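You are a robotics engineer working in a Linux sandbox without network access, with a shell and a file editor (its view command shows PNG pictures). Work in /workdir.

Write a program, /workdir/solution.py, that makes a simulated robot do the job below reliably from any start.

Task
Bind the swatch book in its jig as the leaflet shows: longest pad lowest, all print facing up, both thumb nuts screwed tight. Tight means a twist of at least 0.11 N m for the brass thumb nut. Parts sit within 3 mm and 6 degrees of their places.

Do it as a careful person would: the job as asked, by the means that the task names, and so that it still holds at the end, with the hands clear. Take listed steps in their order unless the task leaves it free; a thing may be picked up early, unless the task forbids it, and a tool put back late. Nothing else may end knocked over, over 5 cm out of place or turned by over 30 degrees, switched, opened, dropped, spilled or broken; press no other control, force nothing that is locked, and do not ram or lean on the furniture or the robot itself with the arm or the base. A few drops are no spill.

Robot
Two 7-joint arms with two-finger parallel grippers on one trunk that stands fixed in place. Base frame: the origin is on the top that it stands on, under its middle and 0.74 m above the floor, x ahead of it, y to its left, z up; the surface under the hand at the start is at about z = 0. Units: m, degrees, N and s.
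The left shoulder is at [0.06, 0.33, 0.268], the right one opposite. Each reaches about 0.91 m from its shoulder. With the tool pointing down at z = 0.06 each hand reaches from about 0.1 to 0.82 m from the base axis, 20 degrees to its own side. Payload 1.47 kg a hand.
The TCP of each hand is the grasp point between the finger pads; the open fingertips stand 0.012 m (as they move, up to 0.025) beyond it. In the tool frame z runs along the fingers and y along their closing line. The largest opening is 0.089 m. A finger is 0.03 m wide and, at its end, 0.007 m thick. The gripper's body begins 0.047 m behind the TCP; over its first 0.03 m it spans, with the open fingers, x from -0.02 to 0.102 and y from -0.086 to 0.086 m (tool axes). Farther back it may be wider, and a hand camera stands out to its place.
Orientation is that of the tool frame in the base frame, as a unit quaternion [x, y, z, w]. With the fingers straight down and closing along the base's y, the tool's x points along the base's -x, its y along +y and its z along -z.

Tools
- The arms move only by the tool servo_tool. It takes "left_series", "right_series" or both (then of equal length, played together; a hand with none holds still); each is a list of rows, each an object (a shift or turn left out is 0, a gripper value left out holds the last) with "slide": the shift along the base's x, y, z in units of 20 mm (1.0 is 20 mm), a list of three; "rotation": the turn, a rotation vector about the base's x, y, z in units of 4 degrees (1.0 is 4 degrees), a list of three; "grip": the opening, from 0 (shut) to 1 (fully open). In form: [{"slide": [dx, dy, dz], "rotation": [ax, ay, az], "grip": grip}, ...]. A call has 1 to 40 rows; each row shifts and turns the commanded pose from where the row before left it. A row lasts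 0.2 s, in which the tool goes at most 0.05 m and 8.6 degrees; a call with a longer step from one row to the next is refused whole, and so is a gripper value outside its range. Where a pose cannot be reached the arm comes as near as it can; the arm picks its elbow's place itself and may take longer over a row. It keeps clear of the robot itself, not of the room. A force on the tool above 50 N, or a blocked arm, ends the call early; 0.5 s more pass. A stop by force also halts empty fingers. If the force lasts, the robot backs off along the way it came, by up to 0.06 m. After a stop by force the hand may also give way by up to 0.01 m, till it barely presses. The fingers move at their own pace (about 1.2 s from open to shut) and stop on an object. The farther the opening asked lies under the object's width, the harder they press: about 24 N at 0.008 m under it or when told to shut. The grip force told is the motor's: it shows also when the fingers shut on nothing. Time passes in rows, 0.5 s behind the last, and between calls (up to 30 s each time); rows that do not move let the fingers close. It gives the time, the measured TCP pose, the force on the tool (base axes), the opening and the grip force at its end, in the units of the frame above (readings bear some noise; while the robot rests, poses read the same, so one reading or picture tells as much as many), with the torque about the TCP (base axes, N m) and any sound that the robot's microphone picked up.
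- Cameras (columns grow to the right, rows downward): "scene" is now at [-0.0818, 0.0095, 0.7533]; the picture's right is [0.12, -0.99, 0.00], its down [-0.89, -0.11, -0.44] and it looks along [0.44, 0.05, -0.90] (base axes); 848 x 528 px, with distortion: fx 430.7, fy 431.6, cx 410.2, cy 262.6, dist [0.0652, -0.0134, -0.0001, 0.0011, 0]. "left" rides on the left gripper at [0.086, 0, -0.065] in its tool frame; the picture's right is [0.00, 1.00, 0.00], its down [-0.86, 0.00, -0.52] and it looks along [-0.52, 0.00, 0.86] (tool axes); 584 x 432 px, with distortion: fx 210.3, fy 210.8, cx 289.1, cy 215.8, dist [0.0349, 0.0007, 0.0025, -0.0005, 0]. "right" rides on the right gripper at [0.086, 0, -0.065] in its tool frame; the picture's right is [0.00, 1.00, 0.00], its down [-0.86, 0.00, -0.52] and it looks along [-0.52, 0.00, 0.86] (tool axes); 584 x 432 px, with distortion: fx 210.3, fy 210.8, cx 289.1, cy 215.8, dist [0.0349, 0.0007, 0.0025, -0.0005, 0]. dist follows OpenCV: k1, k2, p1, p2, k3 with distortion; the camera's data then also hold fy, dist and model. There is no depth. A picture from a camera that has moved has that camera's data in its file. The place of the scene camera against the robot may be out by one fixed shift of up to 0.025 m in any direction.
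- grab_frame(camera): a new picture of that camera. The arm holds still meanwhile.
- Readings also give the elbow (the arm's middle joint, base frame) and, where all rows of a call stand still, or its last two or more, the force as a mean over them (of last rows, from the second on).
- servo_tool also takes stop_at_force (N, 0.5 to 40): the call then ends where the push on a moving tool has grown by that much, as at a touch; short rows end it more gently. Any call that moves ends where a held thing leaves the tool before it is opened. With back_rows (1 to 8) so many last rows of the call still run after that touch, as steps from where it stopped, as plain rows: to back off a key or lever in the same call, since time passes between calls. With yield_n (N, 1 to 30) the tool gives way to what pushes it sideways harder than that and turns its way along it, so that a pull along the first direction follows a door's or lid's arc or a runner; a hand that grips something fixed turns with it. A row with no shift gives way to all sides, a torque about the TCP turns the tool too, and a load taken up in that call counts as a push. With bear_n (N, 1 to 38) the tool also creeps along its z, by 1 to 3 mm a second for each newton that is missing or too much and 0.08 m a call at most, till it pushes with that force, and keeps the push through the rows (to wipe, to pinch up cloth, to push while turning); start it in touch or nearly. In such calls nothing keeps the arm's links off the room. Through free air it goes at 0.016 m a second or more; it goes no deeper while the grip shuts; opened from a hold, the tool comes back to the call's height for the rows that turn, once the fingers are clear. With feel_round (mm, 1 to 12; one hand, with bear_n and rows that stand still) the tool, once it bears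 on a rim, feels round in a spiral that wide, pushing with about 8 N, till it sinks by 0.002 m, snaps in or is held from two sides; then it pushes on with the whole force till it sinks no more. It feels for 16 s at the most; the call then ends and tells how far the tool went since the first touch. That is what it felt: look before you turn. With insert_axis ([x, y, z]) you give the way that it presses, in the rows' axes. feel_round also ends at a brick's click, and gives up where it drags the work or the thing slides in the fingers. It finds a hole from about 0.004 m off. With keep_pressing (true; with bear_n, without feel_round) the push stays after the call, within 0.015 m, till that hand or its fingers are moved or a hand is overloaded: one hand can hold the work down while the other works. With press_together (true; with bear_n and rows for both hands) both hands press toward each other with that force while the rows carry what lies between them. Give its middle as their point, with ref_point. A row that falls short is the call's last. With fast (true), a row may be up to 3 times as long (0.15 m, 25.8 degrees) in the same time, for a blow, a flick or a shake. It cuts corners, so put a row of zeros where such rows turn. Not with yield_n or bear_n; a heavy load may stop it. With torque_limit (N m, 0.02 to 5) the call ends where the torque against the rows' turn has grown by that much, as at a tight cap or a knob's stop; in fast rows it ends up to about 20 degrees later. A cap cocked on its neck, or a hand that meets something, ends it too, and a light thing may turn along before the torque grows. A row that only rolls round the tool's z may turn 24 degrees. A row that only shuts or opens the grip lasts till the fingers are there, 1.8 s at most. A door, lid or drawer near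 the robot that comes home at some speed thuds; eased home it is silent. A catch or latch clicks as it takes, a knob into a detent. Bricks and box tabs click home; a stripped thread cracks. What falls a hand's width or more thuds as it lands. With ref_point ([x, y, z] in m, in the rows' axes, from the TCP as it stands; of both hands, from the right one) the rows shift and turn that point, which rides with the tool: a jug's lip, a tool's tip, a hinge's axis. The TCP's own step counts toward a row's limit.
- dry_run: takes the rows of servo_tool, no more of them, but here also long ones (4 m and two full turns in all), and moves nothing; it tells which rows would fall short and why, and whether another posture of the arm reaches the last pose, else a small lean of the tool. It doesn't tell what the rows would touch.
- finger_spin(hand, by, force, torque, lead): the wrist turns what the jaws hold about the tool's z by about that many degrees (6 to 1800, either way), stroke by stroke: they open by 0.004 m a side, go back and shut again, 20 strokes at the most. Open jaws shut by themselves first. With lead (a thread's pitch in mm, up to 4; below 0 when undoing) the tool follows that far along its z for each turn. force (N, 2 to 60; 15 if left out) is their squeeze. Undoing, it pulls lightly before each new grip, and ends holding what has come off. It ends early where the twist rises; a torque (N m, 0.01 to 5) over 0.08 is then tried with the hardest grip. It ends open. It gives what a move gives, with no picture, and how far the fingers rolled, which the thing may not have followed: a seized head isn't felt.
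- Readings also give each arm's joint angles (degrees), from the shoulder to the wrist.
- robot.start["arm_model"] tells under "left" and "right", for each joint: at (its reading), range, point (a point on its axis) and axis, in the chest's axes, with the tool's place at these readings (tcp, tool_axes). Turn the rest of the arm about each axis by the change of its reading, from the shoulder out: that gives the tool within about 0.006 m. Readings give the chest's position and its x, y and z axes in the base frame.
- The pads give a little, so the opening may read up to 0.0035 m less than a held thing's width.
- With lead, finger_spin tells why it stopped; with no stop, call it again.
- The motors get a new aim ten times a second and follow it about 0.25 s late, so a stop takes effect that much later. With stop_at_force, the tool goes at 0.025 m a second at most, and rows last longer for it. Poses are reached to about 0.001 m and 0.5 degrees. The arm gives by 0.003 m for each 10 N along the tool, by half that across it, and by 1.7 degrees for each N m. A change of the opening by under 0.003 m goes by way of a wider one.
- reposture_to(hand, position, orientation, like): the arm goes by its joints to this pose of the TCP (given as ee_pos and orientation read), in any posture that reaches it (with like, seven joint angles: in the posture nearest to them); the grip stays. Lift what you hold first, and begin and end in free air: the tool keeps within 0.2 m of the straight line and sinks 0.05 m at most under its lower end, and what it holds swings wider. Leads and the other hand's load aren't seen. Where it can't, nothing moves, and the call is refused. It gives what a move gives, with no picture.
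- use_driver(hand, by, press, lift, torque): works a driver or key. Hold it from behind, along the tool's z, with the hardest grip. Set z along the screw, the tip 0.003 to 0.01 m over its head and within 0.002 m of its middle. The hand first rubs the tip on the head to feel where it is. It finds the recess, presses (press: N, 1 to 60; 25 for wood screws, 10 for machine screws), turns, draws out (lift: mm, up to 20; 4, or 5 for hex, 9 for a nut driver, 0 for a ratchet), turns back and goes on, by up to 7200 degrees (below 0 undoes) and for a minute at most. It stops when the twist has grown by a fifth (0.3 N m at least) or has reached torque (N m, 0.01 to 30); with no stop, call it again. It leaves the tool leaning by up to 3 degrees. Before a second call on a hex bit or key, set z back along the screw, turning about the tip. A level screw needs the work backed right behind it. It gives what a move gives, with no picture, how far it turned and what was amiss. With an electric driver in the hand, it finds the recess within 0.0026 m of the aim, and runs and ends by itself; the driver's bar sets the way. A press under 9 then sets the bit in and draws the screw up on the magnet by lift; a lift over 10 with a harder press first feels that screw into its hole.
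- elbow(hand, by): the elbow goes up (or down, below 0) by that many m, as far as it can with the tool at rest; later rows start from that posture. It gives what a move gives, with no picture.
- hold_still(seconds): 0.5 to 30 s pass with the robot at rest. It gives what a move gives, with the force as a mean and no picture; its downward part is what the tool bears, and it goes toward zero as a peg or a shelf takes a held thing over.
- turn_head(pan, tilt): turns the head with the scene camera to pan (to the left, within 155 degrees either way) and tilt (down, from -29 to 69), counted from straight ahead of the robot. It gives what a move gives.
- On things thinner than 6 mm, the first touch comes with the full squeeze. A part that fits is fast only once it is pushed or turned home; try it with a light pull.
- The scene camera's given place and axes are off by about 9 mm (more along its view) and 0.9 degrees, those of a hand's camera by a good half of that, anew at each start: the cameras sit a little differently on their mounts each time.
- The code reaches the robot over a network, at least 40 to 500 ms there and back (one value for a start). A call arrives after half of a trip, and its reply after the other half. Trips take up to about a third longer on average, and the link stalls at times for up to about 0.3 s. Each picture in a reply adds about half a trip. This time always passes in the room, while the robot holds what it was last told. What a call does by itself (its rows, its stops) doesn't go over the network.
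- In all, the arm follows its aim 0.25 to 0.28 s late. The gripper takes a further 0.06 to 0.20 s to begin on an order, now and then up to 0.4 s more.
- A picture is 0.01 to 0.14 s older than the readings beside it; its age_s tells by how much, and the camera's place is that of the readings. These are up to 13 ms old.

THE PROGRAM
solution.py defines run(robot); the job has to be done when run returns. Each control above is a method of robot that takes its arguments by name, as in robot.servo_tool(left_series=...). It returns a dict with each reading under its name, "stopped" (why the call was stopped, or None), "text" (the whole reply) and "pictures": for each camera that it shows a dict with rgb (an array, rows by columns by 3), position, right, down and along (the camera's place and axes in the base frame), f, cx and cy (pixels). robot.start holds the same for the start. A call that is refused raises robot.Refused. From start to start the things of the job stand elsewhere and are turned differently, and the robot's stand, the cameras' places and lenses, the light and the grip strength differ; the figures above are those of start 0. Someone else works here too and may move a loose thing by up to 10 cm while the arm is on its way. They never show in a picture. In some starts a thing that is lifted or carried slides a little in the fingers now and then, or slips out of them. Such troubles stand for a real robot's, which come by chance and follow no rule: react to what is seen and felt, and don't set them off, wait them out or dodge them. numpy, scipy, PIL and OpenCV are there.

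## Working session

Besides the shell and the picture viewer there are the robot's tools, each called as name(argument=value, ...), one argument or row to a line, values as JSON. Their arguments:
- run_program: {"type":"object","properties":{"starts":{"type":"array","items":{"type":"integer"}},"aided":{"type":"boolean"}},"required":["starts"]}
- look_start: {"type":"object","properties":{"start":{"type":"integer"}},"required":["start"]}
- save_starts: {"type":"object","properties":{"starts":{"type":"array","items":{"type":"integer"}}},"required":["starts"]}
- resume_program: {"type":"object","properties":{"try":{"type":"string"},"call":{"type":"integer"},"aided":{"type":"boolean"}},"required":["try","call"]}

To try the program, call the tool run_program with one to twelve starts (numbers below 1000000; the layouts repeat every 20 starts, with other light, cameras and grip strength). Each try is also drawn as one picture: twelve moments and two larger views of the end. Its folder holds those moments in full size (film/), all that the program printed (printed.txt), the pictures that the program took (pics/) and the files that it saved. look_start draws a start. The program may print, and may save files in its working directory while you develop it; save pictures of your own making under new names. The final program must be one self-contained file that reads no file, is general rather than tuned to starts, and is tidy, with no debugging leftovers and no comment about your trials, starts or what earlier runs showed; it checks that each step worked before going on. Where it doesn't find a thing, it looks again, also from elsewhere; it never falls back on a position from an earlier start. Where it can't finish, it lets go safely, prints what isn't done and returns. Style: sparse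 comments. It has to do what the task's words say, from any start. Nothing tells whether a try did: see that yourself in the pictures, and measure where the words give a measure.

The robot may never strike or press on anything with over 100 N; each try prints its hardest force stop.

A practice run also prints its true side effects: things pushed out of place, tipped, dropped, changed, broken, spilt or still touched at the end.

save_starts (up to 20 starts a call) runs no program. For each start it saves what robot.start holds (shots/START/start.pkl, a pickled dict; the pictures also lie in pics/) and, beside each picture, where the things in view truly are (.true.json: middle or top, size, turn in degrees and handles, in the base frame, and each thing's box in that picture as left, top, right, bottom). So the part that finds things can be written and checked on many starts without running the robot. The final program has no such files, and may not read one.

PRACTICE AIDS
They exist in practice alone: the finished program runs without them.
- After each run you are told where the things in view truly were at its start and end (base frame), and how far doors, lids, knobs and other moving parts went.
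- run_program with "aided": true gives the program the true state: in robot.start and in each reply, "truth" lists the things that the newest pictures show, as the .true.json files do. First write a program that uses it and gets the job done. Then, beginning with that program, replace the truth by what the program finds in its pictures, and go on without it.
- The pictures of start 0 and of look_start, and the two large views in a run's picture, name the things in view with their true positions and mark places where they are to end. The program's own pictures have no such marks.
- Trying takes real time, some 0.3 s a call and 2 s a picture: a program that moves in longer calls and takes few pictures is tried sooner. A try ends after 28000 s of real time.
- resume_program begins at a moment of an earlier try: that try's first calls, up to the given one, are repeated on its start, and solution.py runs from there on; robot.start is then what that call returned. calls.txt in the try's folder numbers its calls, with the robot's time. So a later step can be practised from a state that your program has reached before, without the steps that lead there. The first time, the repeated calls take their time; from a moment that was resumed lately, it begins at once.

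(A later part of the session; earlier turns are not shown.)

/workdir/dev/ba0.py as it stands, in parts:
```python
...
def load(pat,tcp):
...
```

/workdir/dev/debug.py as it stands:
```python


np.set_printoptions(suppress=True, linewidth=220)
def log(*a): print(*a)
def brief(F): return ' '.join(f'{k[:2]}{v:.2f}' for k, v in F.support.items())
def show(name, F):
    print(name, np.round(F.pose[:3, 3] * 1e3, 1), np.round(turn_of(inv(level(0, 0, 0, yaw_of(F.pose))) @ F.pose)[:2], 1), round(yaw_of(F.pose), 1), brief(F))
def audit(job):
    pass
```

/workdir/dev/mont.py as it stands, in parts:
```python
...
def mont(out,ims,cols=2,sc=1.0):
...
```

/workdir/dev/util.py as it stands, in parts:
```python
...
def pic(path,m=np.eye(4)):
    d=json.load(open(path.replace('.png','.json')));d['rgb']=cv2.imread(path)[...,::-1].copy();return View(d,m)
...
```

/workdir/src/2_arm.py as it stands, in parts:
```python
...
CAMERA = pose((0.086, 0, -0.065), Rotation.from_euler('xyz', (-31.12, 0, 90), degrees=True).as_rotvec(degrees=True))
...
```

View /workdir/runs/013_start2/film.png

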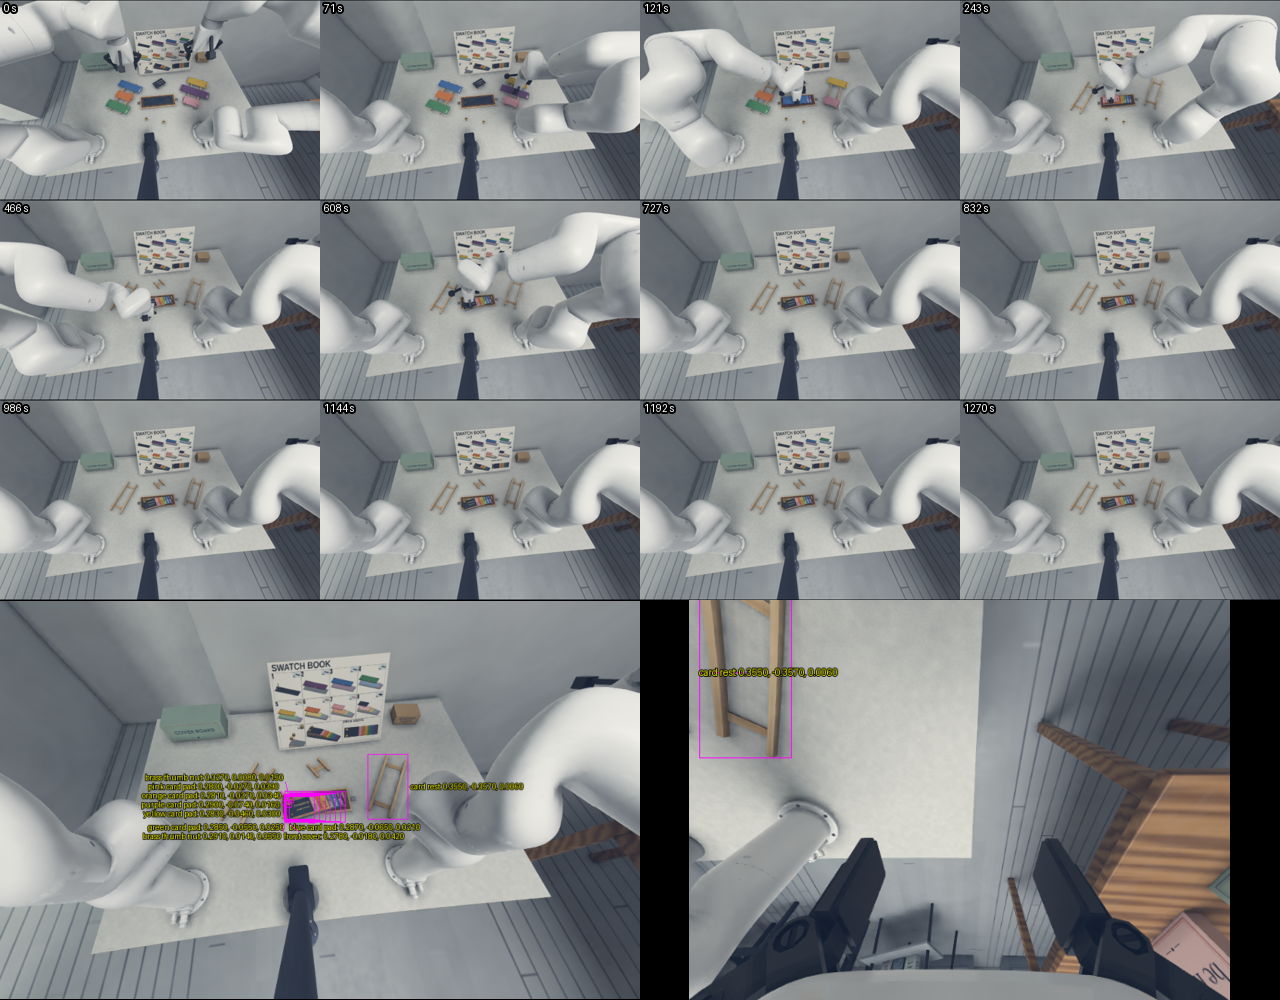

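```bash
cd /workdir; sed -n 62,160p runs/013_start2/printed.txt | cut -c1-190
```

```text
  release at 2.5 [-0.5  0.9  0.1]
  seat [-1.4  0.3  0.4] [ 0.2  0.5 -0.2] he1.00 ho0.47 si1.00
front cover lap 0 0.59 [ 0.313 -0.15 ] 91
  hover [445.8 -82.7  14.2] [-0.  0.] 120.6 he1.00 ho0.85 si0.97 ta1.00
  low [446.  -83.   14.8] [ 0.1 -0.3] 120.6 he1.00 ho0.75 si0.92 ta1.00
  held [ -0.6  -0.1 -15.2] [-0.1  0.3  0.2] off [-0.1  1.8 70.5] he1.00 ho0.90 si0.67 ta1.00 0.0581
  held [ -0.5  -0.1 -15.1] [0.  0.3 0.2] off [-0.5  0.1 49.5] he0.72 ho0.95 si0.72 ta0.94 0.0581
  held [  0.    0.1 -14.7] [-0.1  0.1  0. ] off [ 1.3 -1.5 33.6] he0.89 ho0.65 si0.65 ta1.00 0.0581
  release at 3.6 [0.  0.4 1. ]
  seat [ 0.8 -1.6  4.8] [-1.  -4.1  0.7] he0.94 ho0.68 si0.93 ta1.00
    right 280.6 [ 0.3113 -0.0123  0.0675] [ 0.9 -0.8  1.5] ['stopped in row 10 (right hand): the force on the tool changed by as much as was asked; the commanded pose now ']
  seat [ 1.3 -1.8  4.8] [-1.1 -4.2  0.4] he0.94 ho0.50 si0.98 ta1.00
    right 288.9 [ 0.3112 -0.0121  0.0675] [-0.3 -0.3  0.4] ['stopped in row 10 (right hand): the force on the tool changed by as much as was asked; the commanded pose now ']
  seat [ 0.8 -1.8  4.4] [-0.9 -4.   0.6] he0.94 ho0.60 si0.98 ta1.00
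  seat [ 1.1 -1.8  4.6] [-0.9 -3.9  0.5] he0.94 ho0.50 si1.00 ta1.00
Setback: the front cover is not seated on the stack
front cover lap 0 1 [ 0.31  -0.019] 90
  hover [311.5   9.2  41.2] [-0.2 -1.8] 90.1 he1.00 ho0.68 si1.00 ta1.00
  low [311.7  10.7  44.8] [-0.8 -3.5] 90.9 he0.94 ho0.75 si0.98 ta1.00
  held [ -1.7  -0.1 -17.5] [0.7 2.4 0.2] off [-0.4  0.9 67.8] he1.00 ho0.85 si0.72 ta1.00 0.0579
  held [ -1.5  -0.2 -17.3] [0.9 2.3 0.2] off [-0.2  0.6 50.5] he0.50 ho0.93 si0.62 ta0.94 0.0579
  held [ -0.8  -0.3 -16.3] [0.6 1.2 0.8] off [-0.3  1.  34.1] he0.89 ho0.68 si0.45 ta1.00 0.0579
  held [ -0.8  -0.4 -16.3] [0.6 1.2 0.7] off [-0.3  0.9 34.1] he0.89 ho0.68 si0.45 ta1.00 0.0579
  held [ -0.9  -0.3 -16.5] [0.5 1.2 0.7] off [-0.4  1.  33.9] he0.89 ho0.65 si0.45 ta1.00 0.0579
  held [ -0.9  -0.3 -16.5] [0.5 1.3 0.8] off [-0.4  1.  33.9] he0.89 ho0.68 si0.45 ta1.00 0.0579
  held [ -0.8  -0.3 -16.3] [0.5 1.1 0.8] off [-0.3  1.  34.2] he0.89 ho0.65 si0.45 ta1.00 0.0579
  held [ -1.   -0.4 -16.6] [0.5 1.4 0.7] off [-0.5  0.9 33.7] he0.83 ho0.72 si0.45 ta1.00 0.0579
  held [ -0.2  -0.8 -19.3] [ 0.2 -4.1  1.7] off [ 0.3  1.  33.8] he1.00 ho0.40 si0.30 ta0.39 0.0579
Setback: the front cover sits badly in the fingers
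    right 328.8 [ 0.3115 -0.0186  0.0671] [-0.7  0.   0. ] ['stopped in row 13 (right hand): the force on the tool changed by as much as was asked; the commanded pose now ']
front cover lap 0 1 [ 0.312 -0.02 ] 90
  hover [309.7   8.9  39.4] [-0.3 -0.4] 91.8 he1.00 ho0.53 si1.00 ta1.00
  low [310.7  10.   43.6] [ 0.  -2.4] 91.2 he1.00 ho0.50 si1.00 ta1.00
    right 341.1 [ 0.3119 -0.0186  0.0971] [ 0.4  0.3 -0.3] ['stopped in row 3 (right hand): the held thing left the tool; the commanded pose is now the measured one']
Setback: the front cover slipped out of the fingers
front cover lap 0 1 [ 0.312 -0.018] 90
  hover [320.4   8.   50.2] [-0.3 -8. ] 90.0 he0.61 ho0.97 si0.98 ta1.00
  low [320.2   8.3  50.7] [-0.1 -8. ] 89.9 he0.44 ho0.95 si0.98 ta1.00
  held [  0.4  -0.1 -16.2] [0.4 0.3 0.3] off [-0.5  0.2 71.4] he1.00 ho0.85 si0.70 ta1.00 0.058
  held [  0.5  -0.1 -16.1] [0.5 0.3 0.3] off [ 0.8  0.5 50.2] he0.67 ho0.93 si0.65 ta1.00 0.058
    right 359.6 [ 0.3101 -0.0195  0.0657] [-0.4 -0.2 -0.1] ['stopped in row 5 (right hand): the force on the tool changed by as much as was asked; the commanded pose now l']
  held [  0.6  -0.1 -16.1] [0.6 0.2 0.3] off [ 0.2 -0.2 38.6] he0.83 ho0.93 si0.65 ta1.00 0.058
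  held [  0.5  -0.2 -16.2] [0.8 0.1 0.3] off [-0.1  0.  54.4] he0.83 ho0.90 si0.70 ta1.00 0.058
  held [  0.6  -0.1 -16. ] [0.6 0.3 0.3] off [ 0.2 -0.2 50.1] he0.61 ho0.95 si0.70 ta1.00 0.058
  held [  0.6   0.  -16.1] [0.4 0.  0.3] off [-0.7  0.6 31.9] he1.00 ho0.60 si0.67 ta1.00 0.058
  release at 1.9 [-0.3  0.   0. ]
  seat [-0.6 -0.2  1.1] [-0.4 -1.6  0.1] he1.00 ho0.53 si0.87 ta1.00
thumb nut lap 0 0.67 [ 0.618 -0.158] 0
  nut? [ 667.2 -111.9   -0. ] [-0.  0.] -0.0 nu0.16
  nut? [643.5 -97.1  -0. ] [-0. -0.] -0.0 nu0.27
  nut? [677.5 -49.9   0. ] [0. 0.] 0.0 
thumb nut lap 0 0.53 [ 0.147 -0.092] 0
  nut? [151.9 -97.7  -0. ] [-0.  0.] 0.0 nu0.95
  nut? [185.6  12.8   0. ] [ 0. -0.] 0.0 nu1.00
  nut? [151.9 -98.1  -0. ] [-0. -0.] 0.0 nu1.00
  nut grasp right 0 0.0
  nut [152.1 -98.2  -0. ] [-0. -0.] 0.0 nu0.97
  nut [152.  -98.4  -0. ] [-0. -0.] 0.0 nu0.94
  nut [152.1 -98.2  -0. ] [-0.  0.] 0.0 nu0.72
  nut held [-0.1 -0.  28.9] [-0.2  0.3 28.9] nu0.89 0.0163
  nut held [-0.1 -0.  28.9] [ 0.7  0.2 28.9] nu0.50 0.0163
  post [ 0.42 -0.31] po1.00
  nut held [-0.1 -0.  28.9] [ 0.4  0.2 28.9] nu0.47 0.0163
    right 402.4 [0.3297 0.0096 0.0757] [-0.7 -0.2 -0.1] ['stopped in row 6 (right hand): the force on the tool changed by as much as was asked; the commanded pose now l']
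  nut depth 1.16 [-0.71 -0.33]
  nut held [-0.1 -0.  28.9] [ 0.7  0.3 28.9] nu0.42 0.0163
    right 407.7 [0.3285 0.0107 0.0785] [ 1.1 -0.5 -1.2] ['stopped in row 5 (right hand): the force on the tool changed by as much as was asked; the commanded pose now l']
  nut depth -1.58 [0.33 1.09]
  nut held [-0.1 -0.  28.9] [ 0.7  0.3 28.9] nu0.47 0.0163
    right 413.3 [0.3297 0.0113 0.0788] [-0.3 -1.1 -1.9] ['stopped in row 6 (right hand): the force on the tool changed by as much as was asked; the commanded pose now l']
  nut depth -1.94 [ 0.96 -0.34]
  nut held [-0.1 -0.  28.9] [ 0.8  0.3 28.9] nu0.47 0.0161
    right 418.6 [0.3297 0.0096 0.0782] [-0.6 -0.2 -1.2] ['stopped in row 4 (right hand): the force on the tool changed by as much as was asked; the commanded pose now l']
  nut depth -1.36 [-0.61 -0.14]
  nut held [-0.1 -0.  28.9] [ 0.9  0.3 28.9] nu0.44 0.0161
    right 423.9 [0.3284 0.0109 0.0786] [ 0.2  0.5 -2.4] ['stopped in row 5 (right hand): the force on the tool changed by as much as was asked; the commanded pose now l']
  nut depth -1.73 [0.48 0.9 ]
  nut held [-0.1 -0.  28.9] [ 0.8  0.1 28.9] nu0.39 0.0161
    right 429.3 [0.3297 0.0101 0.0785] [-0.5  0.3 -2.7] ['stopped in row 4 (right hand): the force on the tool changed by as much as was asked; the commanded pose now l']
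  nut depth -1.66 [-0.14 -0.21]
Setback: the thumb nut did not go onto its post
    right 431.6 [ 0.2595 -0.0307  0.1004] [-0.6  1.   0.1] ['stopped in row 9 (right hand): the held thing left the tool; the commanded pose is now the measured one']
thumb nut lap 0 1 [ 0.152 -0.098] 0
  nut? [185.6  12.7   0. ] [-0. -0.] 0.0 nu1.00
  nut? [185.8  12.9   0. ] [-0. -0.] -0.0 nu1.00
  nut grasp left 0 0.0
  nut [186.2  12.7  -0. ] [-0. -0.] -0.0 nu0.97
  nut [186.4  12.7  -0. ] [-0. -0.] -0.0 nu1.00
  nut [186.3  12.6  -0. ] [-0. -0.] -0.0 nu0.89
  nut held [ 0.3 -0.  29.1] [ 0.3 -0.1 29.1] nu0.84 0.0162
  nut held [ 0.3 -0.  29.1] [-1.   0.1 29.1] nu0.37 0.0162
  post [0. 0.] po0.00
  nut held [ 0.3 -0.  29.1] [-0.7 -0.  29.1] nu0.34 0.0162
  nut depth 5.14 [0.75 0.73]
    left 505.2 [0.3286 0.0082 0.0684] [0.2 0.4 0.2] ['stopped: the grip shut on nothing']
  spin {'torque': 0.14, 'lead': 0.8} 300.0 [0.3286 0.0082 0.0684] 0.0001
thumb nut lap 0 0.67 [ 0.618 -0.158] 0
  nut? [ 664.7 -114.7   -0. ] [ 0. -0.] 0.0 nu0.19
  nut? [642.  -96.9  -0. ] [ 0. -0.] -0.0 nu0.28
```

```bash
cd /workdir; for s in 3 6 7 8; do echo "== $s"; grep -n -B4 -A6 "slipped" runs/013_start$s/printed.txt | cut -c1-190; done
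```

```text
== 3
12-purple pad lap 0 0.83 [ 0.238 -0.175] 91
13-  hover [243.2 -94.5  17.3] [ 0.1 -0.1] 90.7 he1.00 ho1.00 si0.98
14-  low [243.5 -94.4  16.7] [0.3 0. ] 90.7 he1.00 ho1.00 si0.97
15-    right 89.3 [0.2946 0.0215 0.0999] [ 0.1 -0.8  0.8] ['stopped in row 9 (right hand): the held thing left the tool; the commanded pose is now the measured one']
16:Setback: the purple pad slipped out of the fingers
17-purple pad lap 0 1 [0.295 0.02 ] 92
18-  hover [284.4  83.9  16.2] [-0.6  0.2] 93.1 he0.89 ho1.00 si1.00
19-  low [284.1  83.8  15.7] [-0.6  0.1] 93.1 he0.94 ho1.00 si1.00
20-    SHORT right [0.312 0.074 0.099] [-0.0019 -0.0018 -0.0044] [45.6, 11.7, 12.5, 126.9, -3.4, 41.2, -29.5]
21-  held [ -0.8   0.2 -16. ] [-0.4  0.6  0.1] off [-1.1 -0.6 67.6] he1.00 ho0.88 si0.87 0.058
22-  held [ -0.7   0.2 -16.2] [0.3 0.7 0.2] off [-0.1  0.1 52.3] he0.94 ho0.95 si0.88 0.058
--
27-blue pad lap 0 0.78 [0.378 0.309] 88
28-  hover [378.5 378.6  16.9] [-0.3  0.1] 87.3 he1.00 ho1.00 si1.00
29-  low [378.5 378.9  16.9] [-0.3  0.1] 87.3 he1.00 ho1.00 si1.00
30-    left 135.7 [0.3306 0.1534 0.1003] [ 1.  -0.3  0.3] ['stopped in row 8 (left hand): the held thing left the tool; the commanded pose is now the measured one']
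31:Setback: the blue pad slipped out of the fingers
32-blue pad lap 0 1 [0.331 0.154] 88
33-  hover [360.7 154.   15.4] [1.2 0. ] -93.2 he0.17 ho0.20 si0.80
34-  hover [371.2 349.6  16.9] [-0.1 -0.2] 86.8 ho1.00 si1.00
35-  low [371.4 349.8  16.8] [-0.5  0.2] 86.8 he1.00 ho1.00 si1.00
36-  held [ -0.4  -0.1 -16.3] [-0.3 -0.4 -0.2] off [-0.2  1.1 70.6] he1.00 ho0.97 si0.93 0.058
37-  held [ -0.4  -0.1 -16.2] [-0.2 -0.3 -0.2] off [ 0.1 -0.4 51.2] he1.00 ho1.00 si0.93 0.058
--
63-yellow pad lap 0 0.86 [ 0.328 -0.175] 90
64-  hover [ 333.6 -122.6   16.2] [-0.4  1.6] 90.6 he0.89 ho1.00 si1.00
65-  low [ 333.6 -122.4   16.5] [-0.4  0.7] 90.7 he1.00 ho1.00 si1.00
66-    right 244.6 [ 0.3278 -0.0904  0.0995] [-0.8  1.8  0.2] ['stopped in row 6 (right hand): the held thing left the tool; the commanded pose is now the measured one']
67:Setback: the yellow pad slipped out of the fingers
68-yellow pad lap 0 1 [ 0.329 -0.094] 93
69-  hover [345.8 -54.6  15.1] [-1.5  1.6] 93.2 he1.00 ho0.97 si1.00
70-  low [345.7 -54.4  15.7] [-1.   1.3] 93.2 he1.00 ho0.93 si0.98
71-  held [  0.    0.1 -14.6] [0.  0.9 0.1] off [-0.7  1.  73.1] he0.50 ho1.00 si0.98 0.0582
72-  held [ -0.    0.  -14.5] [0.3 0.9 0.1] off [ 0.1  0.1 51. ] he0.72 ho1.00 si0.97 0.0582
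73-    right 264.9 [0.3098 0.1032 0.0669] [ 0.1 -0.6  2. ] ['stopped in row 4 (right hand): the force on the tool changed by as much as was asked; the commanded pose now l']
== 6
31-green pad lap 0 0.79 [0.182 0.162] 104
32-  hover [142.4 201.4  16.4] [-0.4 -0.3] 104.3 he0.72 ho1.00 si0.98
33-  low [142.6 201.1  16.1] [-0.3  0.4] 104.3 he0.67 ho0.97 si0.97
34-    left 147.5 [ 0.2595 -0.0255  0.0989] [1.  0.4 0.6] ['stopped in row 9 (left hand): the held thing left the tool; the commanded pose is now the measured one']
35:Setback: the green pad slipped out of the fingers
36-green pad lap 0 1 [ 0.258 -0.025] 95
37-  hover [258.   65.8  10.1] [-7.7  6.6] 89.9 he0.72 ho1.00 si0.98
38-  low [258.1  65.9  10.3] [-7.7  7.2] 89.8 he0.89 ho1.00 si0.88
39-  held [  0.1  -0.1 -14.3] [-0.2 -0.2  0.1] off [-0.  -0.7 73.6] he1.00 ho1.00 si0.88 0.0578
40-  held [  0.2  -0.1 -14.2] [-0.3 -0.2  0.1] off [ 0.3  0.4 50.4] he0.89 ho0.97 si0.88 0.0578
41-  held [  0.2  -0.  -14. ] [-0.5 -0.1  0. ] off [-0.5 -0.2 15.5] he1.00 ho0.88 si0.83 0.0578
== 7
21-  hover [431.4 280.2  16.5] [ 0.4 -0.2] 66.8 he1.00 ho1.00 si1.00
22-  low [431.6 280.2  16.4] [-0.2  0. ] 66.8 he1.00 ho1.00 si1.00
23-  held [  0.8  -0.  -15. ] [-0.2  0.1  0.1] off [-0.5  0.4 72.4] he1.00 ho1.00 si0.93 0.0579
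24-    left 118.6 [ 0.3092 -0.0197  0.0822] [-0.1  0.3  0.5] ['stopped in row 2 (left hand): the held thing left the tool; the commanded pose is now the measured one']
25:Setback: the blue pad slipped out of the fingers
26-blue pad lap 0 1 [ 0.309 -0.02 ] 90
27-  hover [303.7  53.5  50. ] [ 1.  -9.8] 85.5 he0.94 ho0.90 si1.00
28-  low [303.7  53.6  51.2] [  0.2 -10.8] 85.4 he1.00 ho1.00 si1.00
29-  held [  0.2   0.  -15.8] [ 0.7  0.2 -0. ] off [ 0.9  1.3 69.4] he1.00 ho0.97 si0.93 0.0579
30-  held [  0.2  -0.  -15.9] [ 1.   0.2 -0. ] off [ 0.8 -0.9 51.9] he1.00 ho1.00 si0.92 0.0579
31-  held [  0.2   0.1 -16. ] [ 0.7  0.1 -0.1] off [-0.8  0.  11.9] he1.00 ho0.72 si0.92 0.0579
== 8
28-green pad lap 0 0.76 [0.244 0.295] 88
29-  hover [237.4 357.9  15.8] [ 0.2 -0.2] 87.4 he1.00 ho1.00 si0.95
30-  low [237.9 358.3  16.7] [0.1 0.2] 87.6 he1.00 ho1.00 si0.90
31-    left 140.3 [0.2953 0.0373 0.0963] [-0.7  1.7 -0.1] ['stopped in row 11 (left hand): the held thing left the tool; the commanded pose is now the measured one']
32:Setback: the green pad slipped out of the fingers
33-green pad lap 0 1 [0.296 0.039] 86
34-  hover [276.7 131.3   1.3] [-12.7  -0.9] 64.0 he0.39 ho0.85 si1.00
35-  low [278.5 130.2  12.1] [-14.3   0.3] 64.3 he0.94 ho0.70 si0.88
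36-    left 153.0 [0.2463 0.0723 0.0452] [-2.   0.8  1.9] ['stopped in row 3 (left hand): the force on the tool changed by as much as was asked; the commanded pose now li']
37-Setback: the fingers met something at the green pad
38-green pad lap 0 1 [0.247 0.071] 64
```

```bash
cd /workdir; cat dev/util.py; cat dev/mont.py; python3 - <<'E'
import json
d=json.load(open('shots/2/pics/000_scene.true.json'))
print(type(d))
for t in (d if isinstance(d,list) else d.get('things',d)): print(t)
E
ls runs/013_start2/pics | wc -l; ls runs/013_start2/pics | head -5; grep -n "" runs/013_start2/calls.txt | sed -n '300,345p'
```

```text
import json,sys,glob,os,time,pickle
sys.path.insert(0,'/workdir/dev')
from mont import mont
for _f in sorted(glob.glob('/workdir/src/*.py')): exec(open(_f).read())
exec(open("/workdir/dev/debug.py").read())
np.set_printoptions(suppress=True,linewidth=200,precision=2)
def pic(path,m=np.eye(4)):
    d=json.load(open(path.replace('.png','.json')));d['rgb']=cv2.imread(path)[...,::-1].copy();return View(d,m)
def drawfit(v,edges,T,sc=2,box=None):
    im=cv2.resize(v.rgb[...,::-1].copy(),None,fx=sc,fy=sc,interpolation=cv2.INTER_CUBIC)
    for e in edges:
        for p,q,f in zip(v.project(apply(T,e.points)),e.pixels,e.found):
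            cv2.circle(im,tuple(np.round((p+.5)*sc-.5).astype(int).tolist()),0 if sc<4 else 1,(0,255,0),-1)
            if f: cv2.circle(im,tuple(np.round((q+.5)*sc-.5).astype(int).tolist()),0 if sc<4 else 1,(0,0,255),-1)
    if box is not None: im=im[box[1]*sc:box[3]*sc,box[0]*sc:box[2]*sc]
    return im
import sys,cv2,numpy as np
def mont(out,ims,cols=2,sc=1.0):
    ims=[cv2.imread(i) if isinstance(i,str) else i for i in ims]
    ims=[cv2.resize(i,None,fx=sc,fy=sc,interpolation=cv2.INTER_CUBIC if sc>1 else cv2.INTER_AREA) for i in ims]
    H=max(i.shape[0] for i in ims);W=max(i.shape[1] for i in ims)
    rows=-(-len(ims)//cols)
    o=np.zeros((rows*H,cols*W,3),np.uint8)
    for k,i in enumerate(ims):
        if i.ndim==2:i=np.dstack([i]*3)
        o[k//cols*H:k//cols*H+i.shape[0],k%cols*W:k%cols*W+i.shape[1]]=i
    cv2.imwrite(out,o)
if __name__=='__main__':
    mont(sys.argv[1],sys.argv[4:],int(sys.argv[2]),float(sys.argv[3]))
<class 'dict'>
{'name': 'purple card pad', 'centre': [0.355, -0.357, 0.014], 'size': [0.204, 0.058, 0.004], 'yaw': -119.0, 'tilt': 0, 'foot_top_z': [0.012, 0.017], 'box': [477, 221, 555, 263]}
{'name': 'blue card pad', 'centre': [0.453, 0.114, 0.014], 'size': [0.185, 0.058, 0.004], 'yaw': -118.0, 'tilt': 0, 'foot_top_z': [0.012, 0.017], 'box': [311, 210, 379, 247]}
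{'name': 'green card pad', 'centre': [0.295, 0.199, 0.014], 'size': [0.166, 0.058, 0.004], 'yaw': -118.0, 'tilt': 0, 'foot_top_z': [0.012, 0.017], 'box': [278, 261, 346, 302]}
{'name': 'yellow card pad', 'centre': [0.433, -0.401, 0.014], 'size': [0.147, 0.058, 0.004], 'yaw': -119.0, 'tilt': 0, 'foot_top_z': [0.012, 0.017], 'box': [495, 201, 551, 233]}
{'name': 'orange card pad', 'centre': [0.374, 0.156, 0.014], 'size': [0.128, 0.058, 0.004], 'yaw': -118.0, 'tilt': 0, 'foot_top_z': [0.012, 0.017], 'box': [303, 237, 355, 270]}
{'name': 'pink card pad', 'centre': [0.276, -0.313, 0.014], 'size': [0.109, 0.058, 0.004], 'yaw': -119.0, 'tilt': 0, 'foot_top_z': [0.012, 0.017], 'box': [484, 252, 530, 286]}
{'name': 'front cover', 'centre': [0.46, -0.109, 0.014], 'size': [0.09, 0.058, 0.003], 'yaw': -60.0, 'tilt': 0, 'foot_top_z': [0.012, 0.015], 'box': [404, 205, 440, 234]}
{'name': 'brass thumb nut', 'centre': [0.186, 0.012, 0.007], 'size': [0.017, 0.016, 0.013], 'yaw': -76.0, 'tilt': 0, 'foot_top_z': [0.0, 0.013], 'box': [384, 310, 391, 318]}
{'name': 'brass thumb nut', 'centre': [0.152, -0.099, 0.007], 'size': [0.017, 0.016, 0.013], 'yaw': 150.0, 'tilt': 0, 'foot_top_z': [0.0, 0.013], 'box': [430, 319, 438, 327]}
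{'name': 'card rest', 'centre': [0.374, 0.156, 0.006], 'size': [0.082, 0.26, 0.012], 'yaw': -118.0, 'tilt': 0, 'foot_top_z': [0.0, 0.012], 'box': [290, 214, 365, 302]}
{'name': 'back cover', 'centre': [0.31, -0.08, 0.028], 'size': [0.21, 0.058, 0.04], 'yaw': -90.0, 'tilt': 0, 'foot_top_z': [0.008, 0.048], 'box': [379, 253, 459, 280]}
{'name': 'card rest', 'centre': [0.355, -0.357, 0.006], 'size': [0.082, 0.26, 0.012], 'yaw': -119.0, 'tilt': 0, 'foot_top_z': [0.0, 0.012], 'box': [487, 204, 540, 289]}
{'name': 'cover rest', 'centre': [0.46, -0.109, 0.006], 'size': [0.062, 0.072, 0.012], 'yaw': -60.0, 'tilt': 0, 'foot_top_z': [0.0, 0.012], 'box': [406, 207, 438, 235]}
{'name': 'leaflet', 'centre': [0.662, -0.17, 0.133], 'size': [0.42, 0.193, 0.265], 'yaw': -89.0, 'tilt': 0, 'foot_top_z': [0.0, 0.265], 'box': [354, 69, 517, 199]}
518
000_left.json
000_left.png
000_right.json
000_right.png
000_scene.json
300:300 400.1 s servo_tool
301:301 400.3 s grab_frame
302:302 402.4 s servo_tool
303:303 403.5 s servo_tool
304:304 404.6 s servo_tool
305:305 405.7 s servo_tool
306:306 405.9 s grab_frame
307:307 407.7 s servo_tool
308:308 408.8 s servo_tool
309:309 409.9 s servo_tool
310:310 411.0 s servo_tool
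311:311 411.2 s grab_frame
312:312 413.3 s servo_tool
313:313 414.4 s servo_tool
314:314 415.6 s servo_tool
315:315 416.7 s servo_tool
316:316 416.9 s grab_frame
317:317 418.6 s servo_tool
318:318 419.7 s servo_tool
319:319 420.8 s servo_tool
320:320 421.9 s servo_tool
321:321 422.1 s grab_frame
322:322 423.9 s servo_tool
323:323 425.0 s servo_tool
324:324 426.2 s servo_tool
325:325 427.3 s servo_tool
326:326 427.5 s grab_frame
327:327 429.3 s servo_tool
328:328 431.6 s servo_tool
329:329 440.3 s servo_tool
330:330 443.1 s servo_tool
331:331 444.6 s servo_tool
332:332 446.0 s servo_tool
333:333 449.4 s servo_tool
334:334 449.6 s grab_frame
335:335 451.0 s servo_tool
336:336 451.3 s grab_frame
337:337 452.9 s servo_tool
338:338 456.7 s reposture_to
339:339 459.6 s reposture_to
340:340 461.3 s servo_tool
341:341 461.5 s grab_frame
342:342 461.9 s dry_run
343:343 463.0 s servo_tool
344:344 466.3 s servo_tool
345:345 466.6 s grab_frame
```

```bash
cd /workdir; ls runs/013_start2/pics/*.png | sed 's/.*\///' | tr '\n' ' ' | cut -c1-2500; echo; python3 - <<'E'
import json,glob
for f in sorted(glob.glob('/workdir/runs/013_start2/pics/*.json')):
    d=json.load(open(f))
    if 'true' in f: continue
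    n=int(f.split('/')[-1][:3])
    if n==1: print(d)
E
```

```text
000_left.png 000_right.png 000_scene.png 004_scene.png 007_left.png 012_right.png 015_right.png 017_right.png 020_right.png 025_right.png 027_right.png 029_right.png 036_left.png 039_left.png 041_left.png 044_left.png 046_left.png 052_right.png 056_right.png 062_right.png 065_right.png 070_right.png 074_right.png 081_left.png 084_left.png 091_left.png 094_left.png 099_left.png 103_left.png 106_left.png 109_left.png 115_left.png 118_left.png 123_left.png 128_left.png 134_right.png 137_right.png 143_right.png 146_right.png 151_right.png 154_right.png 160_left.png 163_left.png 169_left.png 172_left.png 176_left.png 181_left.png 187_right.png 190_right.png 195_right.png 199_right.png 203_right.png 207_right.png 209_right.png 213_right.png 218_right.png 221_right.png 226_right.png 229_right.png 235_right.png 242_right.png 248_right.png 255_right.png 258_right.png 263_right.png 267_right.png 271_right.png 277_right.png 281_right.png 286_right.png 289_right.png 292_right.png 298_right.png 301_right.png 305_right.png 307_right.png 310_right.png 314_right.png 318_right.png 320_right.png 322_right.png 324_right.png 328_right.png 330_right.png 332_right.png 335_right.png 337_right.png 341_right.png 346_right.png 351_right.png 357_right.png 362_right.png 367_right.png 376_right.png 378_right.png 383_left.png 388_left.png 390_left.png 392_left.png 394_left.png 396_left.png 400_left.png 409_right.png 411_right.png 413_right.png 415_right.png 419_scene.png 422_left.png 426_right.png 428_right.png 430_right.png 432_right.png 435_scene.png 438_left.png 442_right.png 444_right.png 447_scene.png 450_left.png 454_right.png 458_left.png 464_right.png 466_right.png 469_scene.png 472_left.png 476_right.png 478_right.png 480_right.png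 482_right.png 484_right.png 487_scene.png 490_left.png 494_right.png 496_right.png 498_right.png 500_right.png 503_scene.png 506_left.png 510_right.png 512_right.png 515_scene.png 518_left.png 522_right.png 526_left.png 531_right.png 533_right.png 537_scene.png 540_left.png 544_right.png 546_right.png 548_right.png 550_right.png 552_right.png 555_scene.png 558_left.png 562_right.png 564_right.png 566_right.png 568_right.png 571_scene.png 574_left.png 578_right.png 580_right.png 583_scene.png 586_left.png 590_right.png 594_left.png 599_right.png 601_right.png 604_scene.png 607_left.png 611_right.png 613_right.png 615_right.png 618_scene.png 621_left.png 625_right.png 627_right.png 629_right.png 631_right.png 634_scene.png 637_left.png 641_right.png 6
```

```bash
cd /workdir; python3 - <<'E'
exec(open('dev/util.py').read())
P='runs/013_start2/pics/'
ims=[cv2.imread(P+n+'.png') for n in ['322_right','330_right','335_right','337_right','341_right','346_right']]
ims=[i[110:330,150:430] for i in ims]
mont('v/a.png',ims,3,2.0)
E
```

```text
(no output)
```

View /workdir/v/a.png

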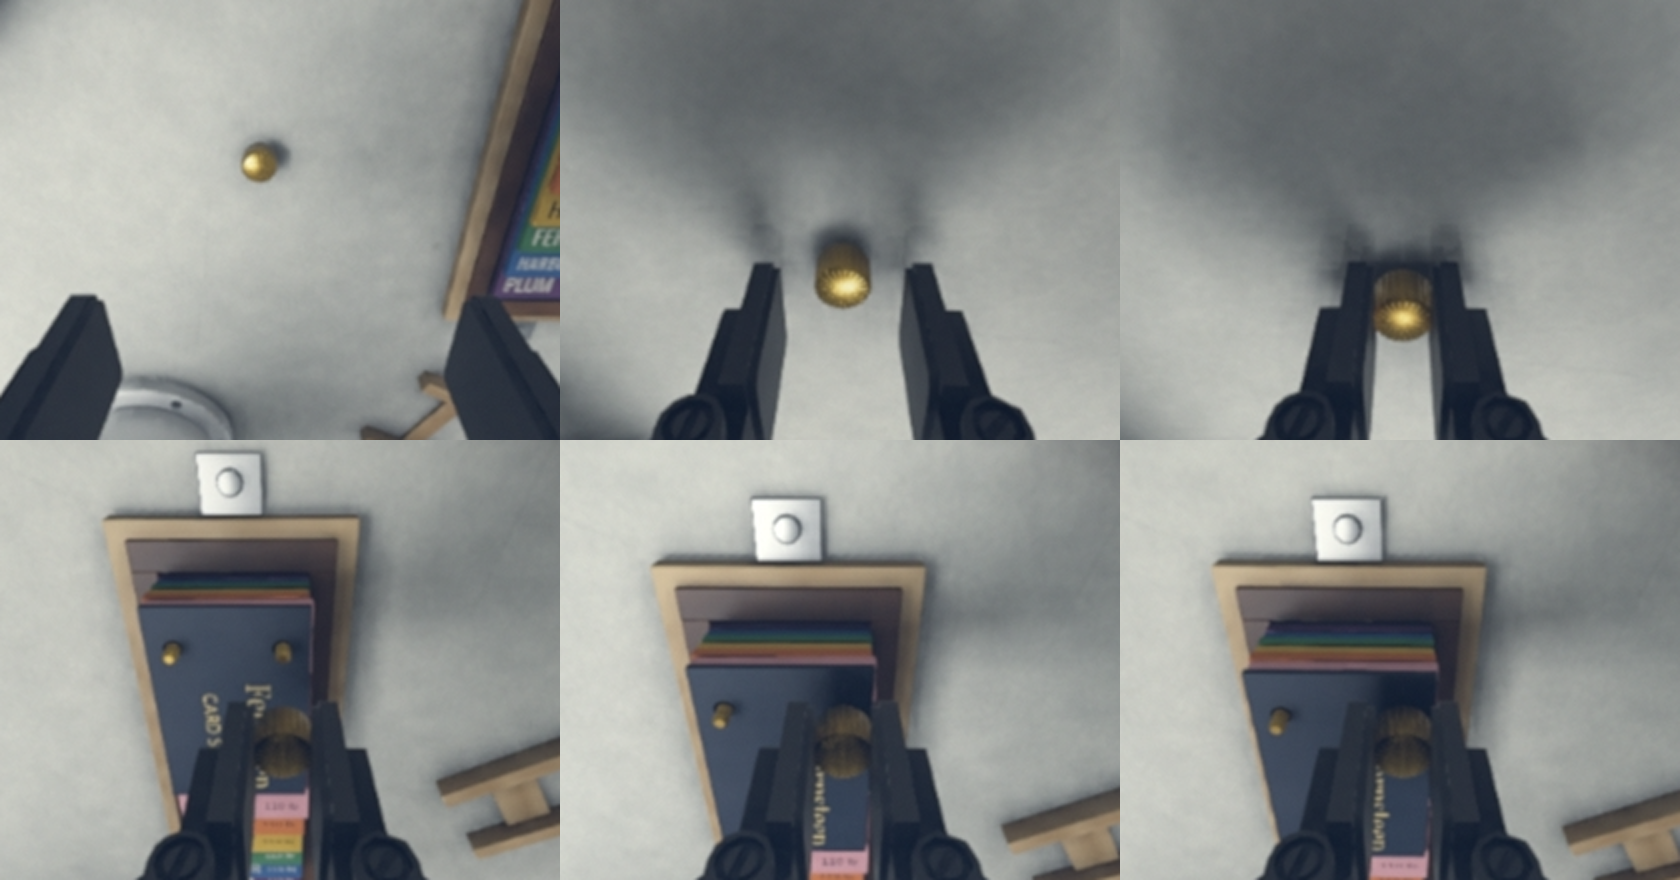

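```bash
cd /workdir; python3 - <<'E'
exec(open('dev/util.py').read())
P='runs/013_start2/pics/'
ims=[]
for n in ['341','346','351','357','362','367']:
    v=pic(P+n+'_right.png'); print(n, np.round((v.given@inv(CAMERA))[:3,3]*1e3,1))
    i=cv2.imread(P+n+'_right.png')[160:290,220:340]
    ims.append(np.clip((i/255.)**0.6*255,0,255).astype(np.uint8))
mont('v/a.png',ims,3,4.0)
E
```

```text
341 [329.1  10.5  79.9]
346 [329.3  10.4  79.6]
351 [329.5  11.4  80.7]
357 [329.9   9.6  79.3]
362 [328.5  10.7  80.4]
367 [330.3  10.3  80. ]
```

View /workdir/v/a.png

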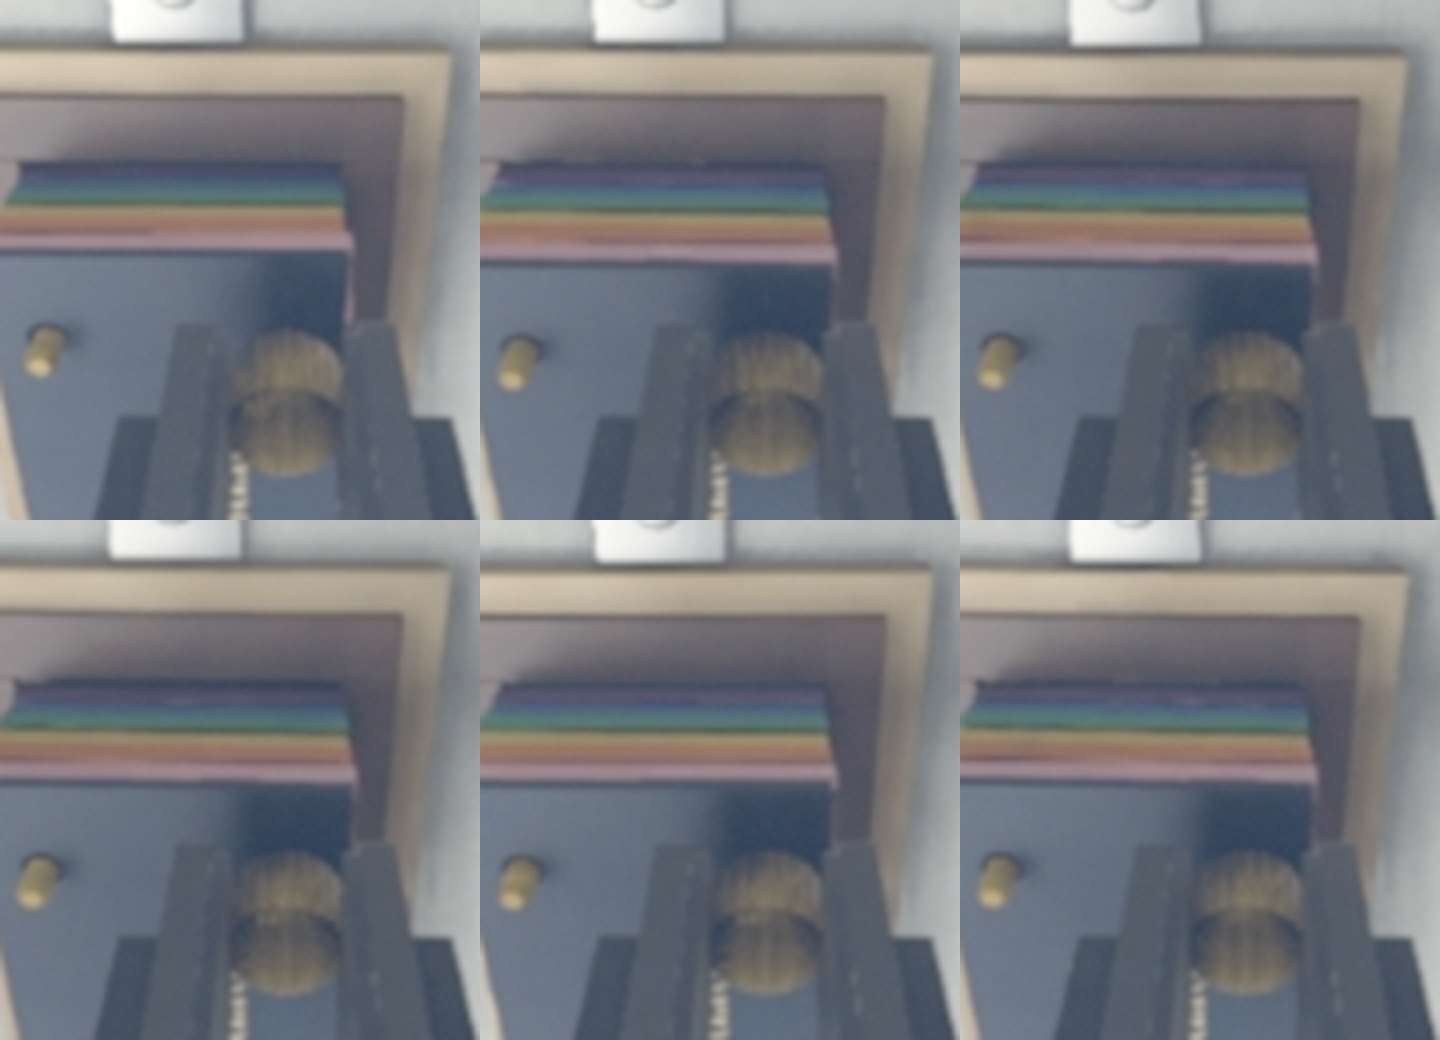

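```bash
cd /workdir; cp solution.py dev/v1_debug.py; cat > dev/e1.py <<'E'
import numpy as np
def run(robot):
    def go(rows,**k):
        r=robot.servo_tool(right_series=rows,**k)
        print(round(r['time_s'],1),np.round(np.array(r['right_ee_pos'])*1e3,1),r['right_contact_force'],r['right_finger_gap'],r['stopped'],[l for l in r['text'].split('\n') if not l.startswith(('left','right','time','chest','head','stopped'))])
        return r
    print(robot.start['right_ee_pos'])
    go([{'slide':[0.12,0,0]},{}])
    go([{'slide':[0,0,-0.05]}]*8,stop_at_force=3)
    go([{}]*5,bear_n=5)
    go([{}]*3,bear_n=8,feel_round=4)
    go([{}]*5,bear_n=8)
    go([{}]*5)
    go([{'slide':[0,0,0.1]},{},{},{},{}])
    go([{'slide':[0,0,0.1]},{},{},{},{}])
    robot.grab_frame(camera='right')
E
cp dev/e1.py solution.py
```

```text
(no output)
```

resume_program(
  try="013_start2",
  call=301,
)

```text
start 2: the program ran to its end; ended at 426 s after 9 calls; force stops 0; side effects: sb nut is still touched; picture: runs/014_start2/film.png
truly, at the start (base frame, m): purple card pad middle [0.355, -0.357, 0.014], turned -119.0 degrees; blue card pad middle [0.453, 0.114, 0.014], turned -118.0 degrees; green card pad middle [0.295, 0.199, 0.014], turned -118.0 degrees; yellow card pad middle [0.433, -0.401, 0.014], turned -119.0 degrees; orange card pad middle [0.374, 0.156, 0.014], turned -118.0 degrees; pink card pad middle [0.276, -0.313, 0.014], turned -119.0 degrees; front cover middle [0.46, -0.109, 0.014], turned -60.0 degrees; brass thumb nut middle [0.186, 0.012, 0.007], turned -76.0 degrees; brass thumb nut middle [0.152, -0.099, 0.007], turned 150.0 degrees; card rest middle [0.374, 0.156, 0.006], turned -118.0 degrees; back cover middle [0.31, -0.08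, 0.028], turned -90.0 degrees; card rest middle [0.355, -0.357, 0.006], turned -119.0 degrees; cover rest middle [0.46, -0.109, 0.006], turned -60.0 degrees; leaflet middle [0.662, -0.17, 0.133], turned -89.0 degrees
truly, at the end (base frame, m): purple card pad middle [0.31, -0.076, 0.013], turned -90.0 degrees; blue card pad middle [0.31, -0.067, 0.018], turned -90.0 degrees; green card pad middle [0.31, -0.057, 0.022], turned -90.0 degrees; yellow card pad middle [0.31, -0.048, 0.027], turned -90.0 degrees; orange card pad middle [0.31, -0.038, 0.031], turned -90.0 degrees; pink card pad middle [0.31, -0.029, 0.036], turned -90.0 degrees; front cover middle [0.31, -0.019, 0.039], turned -90.0 degrees; brass thumb nut middle [0.186, 0.012, 0.007], turned -76.0 degrees; brass thumb nut middle [0.329, 0.01, 0.052], turned -125.0 degrees; back cover middle [0.31, -0.079, 0.028], turned -90.0 degrees; card rest middle [0.374, 0.156, 0.006], turned -118.0 degrees; cover rest middle [0.46, -0.109, 0.006], turned -60.0 degrees; leaflet middle [0.662, -0.17, 0.133], turned -89.0 degrees; card rest middle [0.355, -0.357, 0.006], turned -119.0 degrees
[0.329, 0.0093, 0.0803]
401.5 [331.5   9.3  80. ] [0.0, -0.3, 0.1] 0.0166 None []
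402.8 [332.8   9.3  78.1] [-0.1, -0.2, -0.1] 0.0166 stopped in row 3 (right hand): the force on the tool changed by as much as was asked; the commanded pose now lies on the row's line, as far along as the tool got []
404.6 [333.1   9.5  78. ] [-0.9, -0.3, 3.1] 0.0166 None []
419.1 [329.   11.1  74.5] [-0.5, -4.0, 0.3] 0.0161 stopped in row 3 (right hand): it sank and bears again, or is held from two sides; the commanded pose is now the measured one ['the right tool went since the first touch: [-0.0042, 0.0016, -0.0038]']
420.9 [329.1  11.3  74.3] [-2.8, -7.0, 7.9] 0.0161 None []
422.6 [329.2  11.3  74.3] [-1.7, -8.0, 8.8] 0.0161 None []
424.3 [329.2  10.9  74.2] [-0.6, -5.6, 4.1] 0.0161 None []
426.0 [329.1  10.9  74.3] [-0.2, -4.8, 1.0] 0.0161 None []
```

```bash
cd /workdir; cat > dev/e1.py <<'E'
import numpy as np
def run(robot):
    def go(rows,**k):
        r=robot.servo_tool(right_series=rows,**k)
        print(round(r['time_s'],1),np.round(np.array(r['right_ee_pos'])*1e3,1),r['right_contact_force'],r['right_finger_gap'],r['stopped'],[l for l in r['text'].split('\n') if not l.startswith(('left','right','time','chest','head','stopped'))],[k for k in r if not k.startswith(('left_','right_'))])
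        return r
    go([{'slide':[0,-0.33,0]},{}])
    go([{'slide':[0,0,-0.05]}]*8,stop_at_force=3)
    go([{}]*3,bear_n=8,feel_round=3)
    go([{}]*5)
    go([{'slide':[0,0,0.15]},{},{},{},{}])
    go([{'slide':[0,0.36,0.1]},{}])
    go([{'slide':[0,0,-0.05]}]*10,stop_at_force=3)
    go([{}]*3,bear_n=8,feel_round=3)
    go([{}]*5)
    go([{'slide':[0,0,0.12]},{},{},{},{}])
    go([{'slide':[0,0,-0.12]},{},{},{},{}])
    go([{}]*3,bear_n=8,feel_round=3)
    go([{}]*5)
    go([{'slide':[0,0,0.12]},{},{},{},{}])
E
cp dev/e1.py solution.py
```

```text
(no output)
```

resume_program(
  try="013_start2",
  call=301,
)

```text
start 2: the program ran to its end; ended at 461 s after 14 calls; force stops 0; side effects: sb nut is still touched; picture: runs/015_start2/film.png
truly, at the start (base frame, m): purple card pad middle [0.355, -0.357, 0.014], turned -119.0 degrees; blue card pad middle [0.453, 0.114, 0.014], turned -118.0 degrees; green card pad middle [0.295, 0.199, 0.014], turned -118.0 degrees; yellow card pad middle [0.433, -0.401, 0.014], turned -119.0 degrees; orange card pad middle [0.374, 0.156, 0.014], turned -118.0 degrees; pink card pad middle [0.276, -0.313, 0.014], turned -119.0 degrees; front cover middle [0.46, -0.109, 0.014], turned -60.0 degrees; brass thumb nut middle [0.186, 0.012, 0.007], turned -76.0 degrees; brass thumb nut middle [0.152, -0.099, 0.007], turned 150.0 degrees; card rest middle [0.374, 0.156, 0.006], turned -118.0 degrees; back cover middle [0.31, -0.08, 0.028], turned -90.0 degrees; card rest middle [0.355, -0.357, 0.006], turned -119.0 degrees; cover rest middle [0.46, -0.109, 0.006], turned -60.0 degrees; leaflet middle [0.662, -0.17, 0.133], turned -89.0 degrees
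truly, at the end (base frame, m): purple card pad middle [0.311, -0.076, 0.013], turned -90.0 degrees; blue card pad middle [0.311, -0.066, 0.018], turned -90.0 degrees; green card pad middle [0.311, -0.057, 0.022], turned -90.0 degrees; yellow card pad middle [0.311, -0.047, 0.026], turned -90.0 degrees; orange card pad middle [0.31, -0.038, 0.031], turned -90.0 degrees; pink card pad middle [0.311, -0.028, 0.035], turned -90.0 degrees; front cover middle [0.311, -0.019, 0.039], turned -90.0 degrees; brass thumb nut middle [0.186, 0.012, 0.007], turned -76.0 degrees; brass thumb nut middle [0.327, 0.0, 0.047], turned -127.0 degrees; back cover middle [0.311, -0.079, 0.028], turned -90.0 degrees; card rest middle [0.374, 0.156, 0.006], turned -118.0 degrees; cover rest middle [0.46, -0.109, 0.006], turned -60.0 degrees; card rest middle [0.355, -0.357, 0.006], turned -119.0 degrees; leaflet middle [0.662, -0.17, 0.133], turned -89.0 degrees
hest position', 'chest axes', 'head pan, tilt', 'pictures']
415.4 [327.5  -1.7  74. ] [-0.5, 0.7, -1.3] 0.0161 None [] ['stopped', 'text', 'time_s', "right joints allow a turn about the tool's z of", 'chest position', 'chest axes', 'head pan, tilt', 'pictures']
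416.5 [327.2   2.6  75.2] [-0.4, -8.0, 4.7] 0.0161 None [] ['stopped', 'text', 'time_s', "right joints allow a turn about the tool's z of", 'chest position', 'chest axes', 'head pan, tilt', 'pictures']
417.9 [326.5   0.   73.1] [0.2, -4.7, -0.9] 0.0161 stopped in row 3 (right hand): the force on the tool changed by as much as was asked; the commanded pose now lies on the row's line, as far along as the tool got [] ['stopped', 'text', 'time_s', "right joints allow a turn about the tool's z of", 'chest position', 'chest axes', 'head pan, tilt', 'stopped in row 3 (right hand)', 'pictures']
435.3 [325.   -1.3  67.7] [-0.8, -0.3, 9.3] 0.0161 None ['the right tool went since the first touch: [-0.0014, -0.0012, -0.0028]'] ['stopped', 'text', 'time_s', "right joints allow a turn about the tool's z of", 'the right tool went since the first touch', 'chest position', 'chest axes', 'head pan, tilt', 'pictures']
437.0 [325.1  -1.3  67.7] [-0.3, -1.8, 8.4] 0.0161 None [] ['stopped', 'text', 'time_s', "right joints allow a turn about the tool's z of", 'chest position', 'chest axes', 'head pan, tilt', 'pictures']
438.8 [324.7  -1.6  67.8] [0.2, -0.2, 3.7] 0.0161 None [] ['stopped', 'text', 'time_s', "right joints allow a turn about the tool's z of", 'chest position', 'chest axes', 'head pan, tilt', 'pictures']
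440.5 [324.8  -1.5  67.7] [0.4, -1.8, 8.7] 0.0161 None [] ['stopped', 'text', 'time_s', "right joints allow a turn about the tool's z of", 'chest position', 'chest axes', 'head pan, tilt', 'pictures']
457.4 [325.    1.   67.2] [-5.0, -1.7, 7.9] 0.0161 None ['the right tool went since the first touch: [0.0003, 0.0028, -0.0008]'] ['stopped', 'text', 'time_s', "right joints allow a turn about the tool's z of", 'the right tool went since the first touch', 'chest position', 'chest axes', 'head pan, tilt', 'pictures']
459.1 [325.    1.1  67.2] [-5.0, -2.2, 7.8] 0.0161 None [] ['stopped', 'text', 'time_s', "right joints allow a turn about the tool's z of", 'chest position', 'chest axes', 'head pan, tilt', 'pictures']
460.8 [326.7   0.5  67.1] [-0.6, -1.0, 2.2] 0.0161 None [] ['stopped', 'text', 'time_s', "right joints allow a turn about the tool's z of", 'chest position', 'chest axes', 'head pan, tilt', 'pictures']
```

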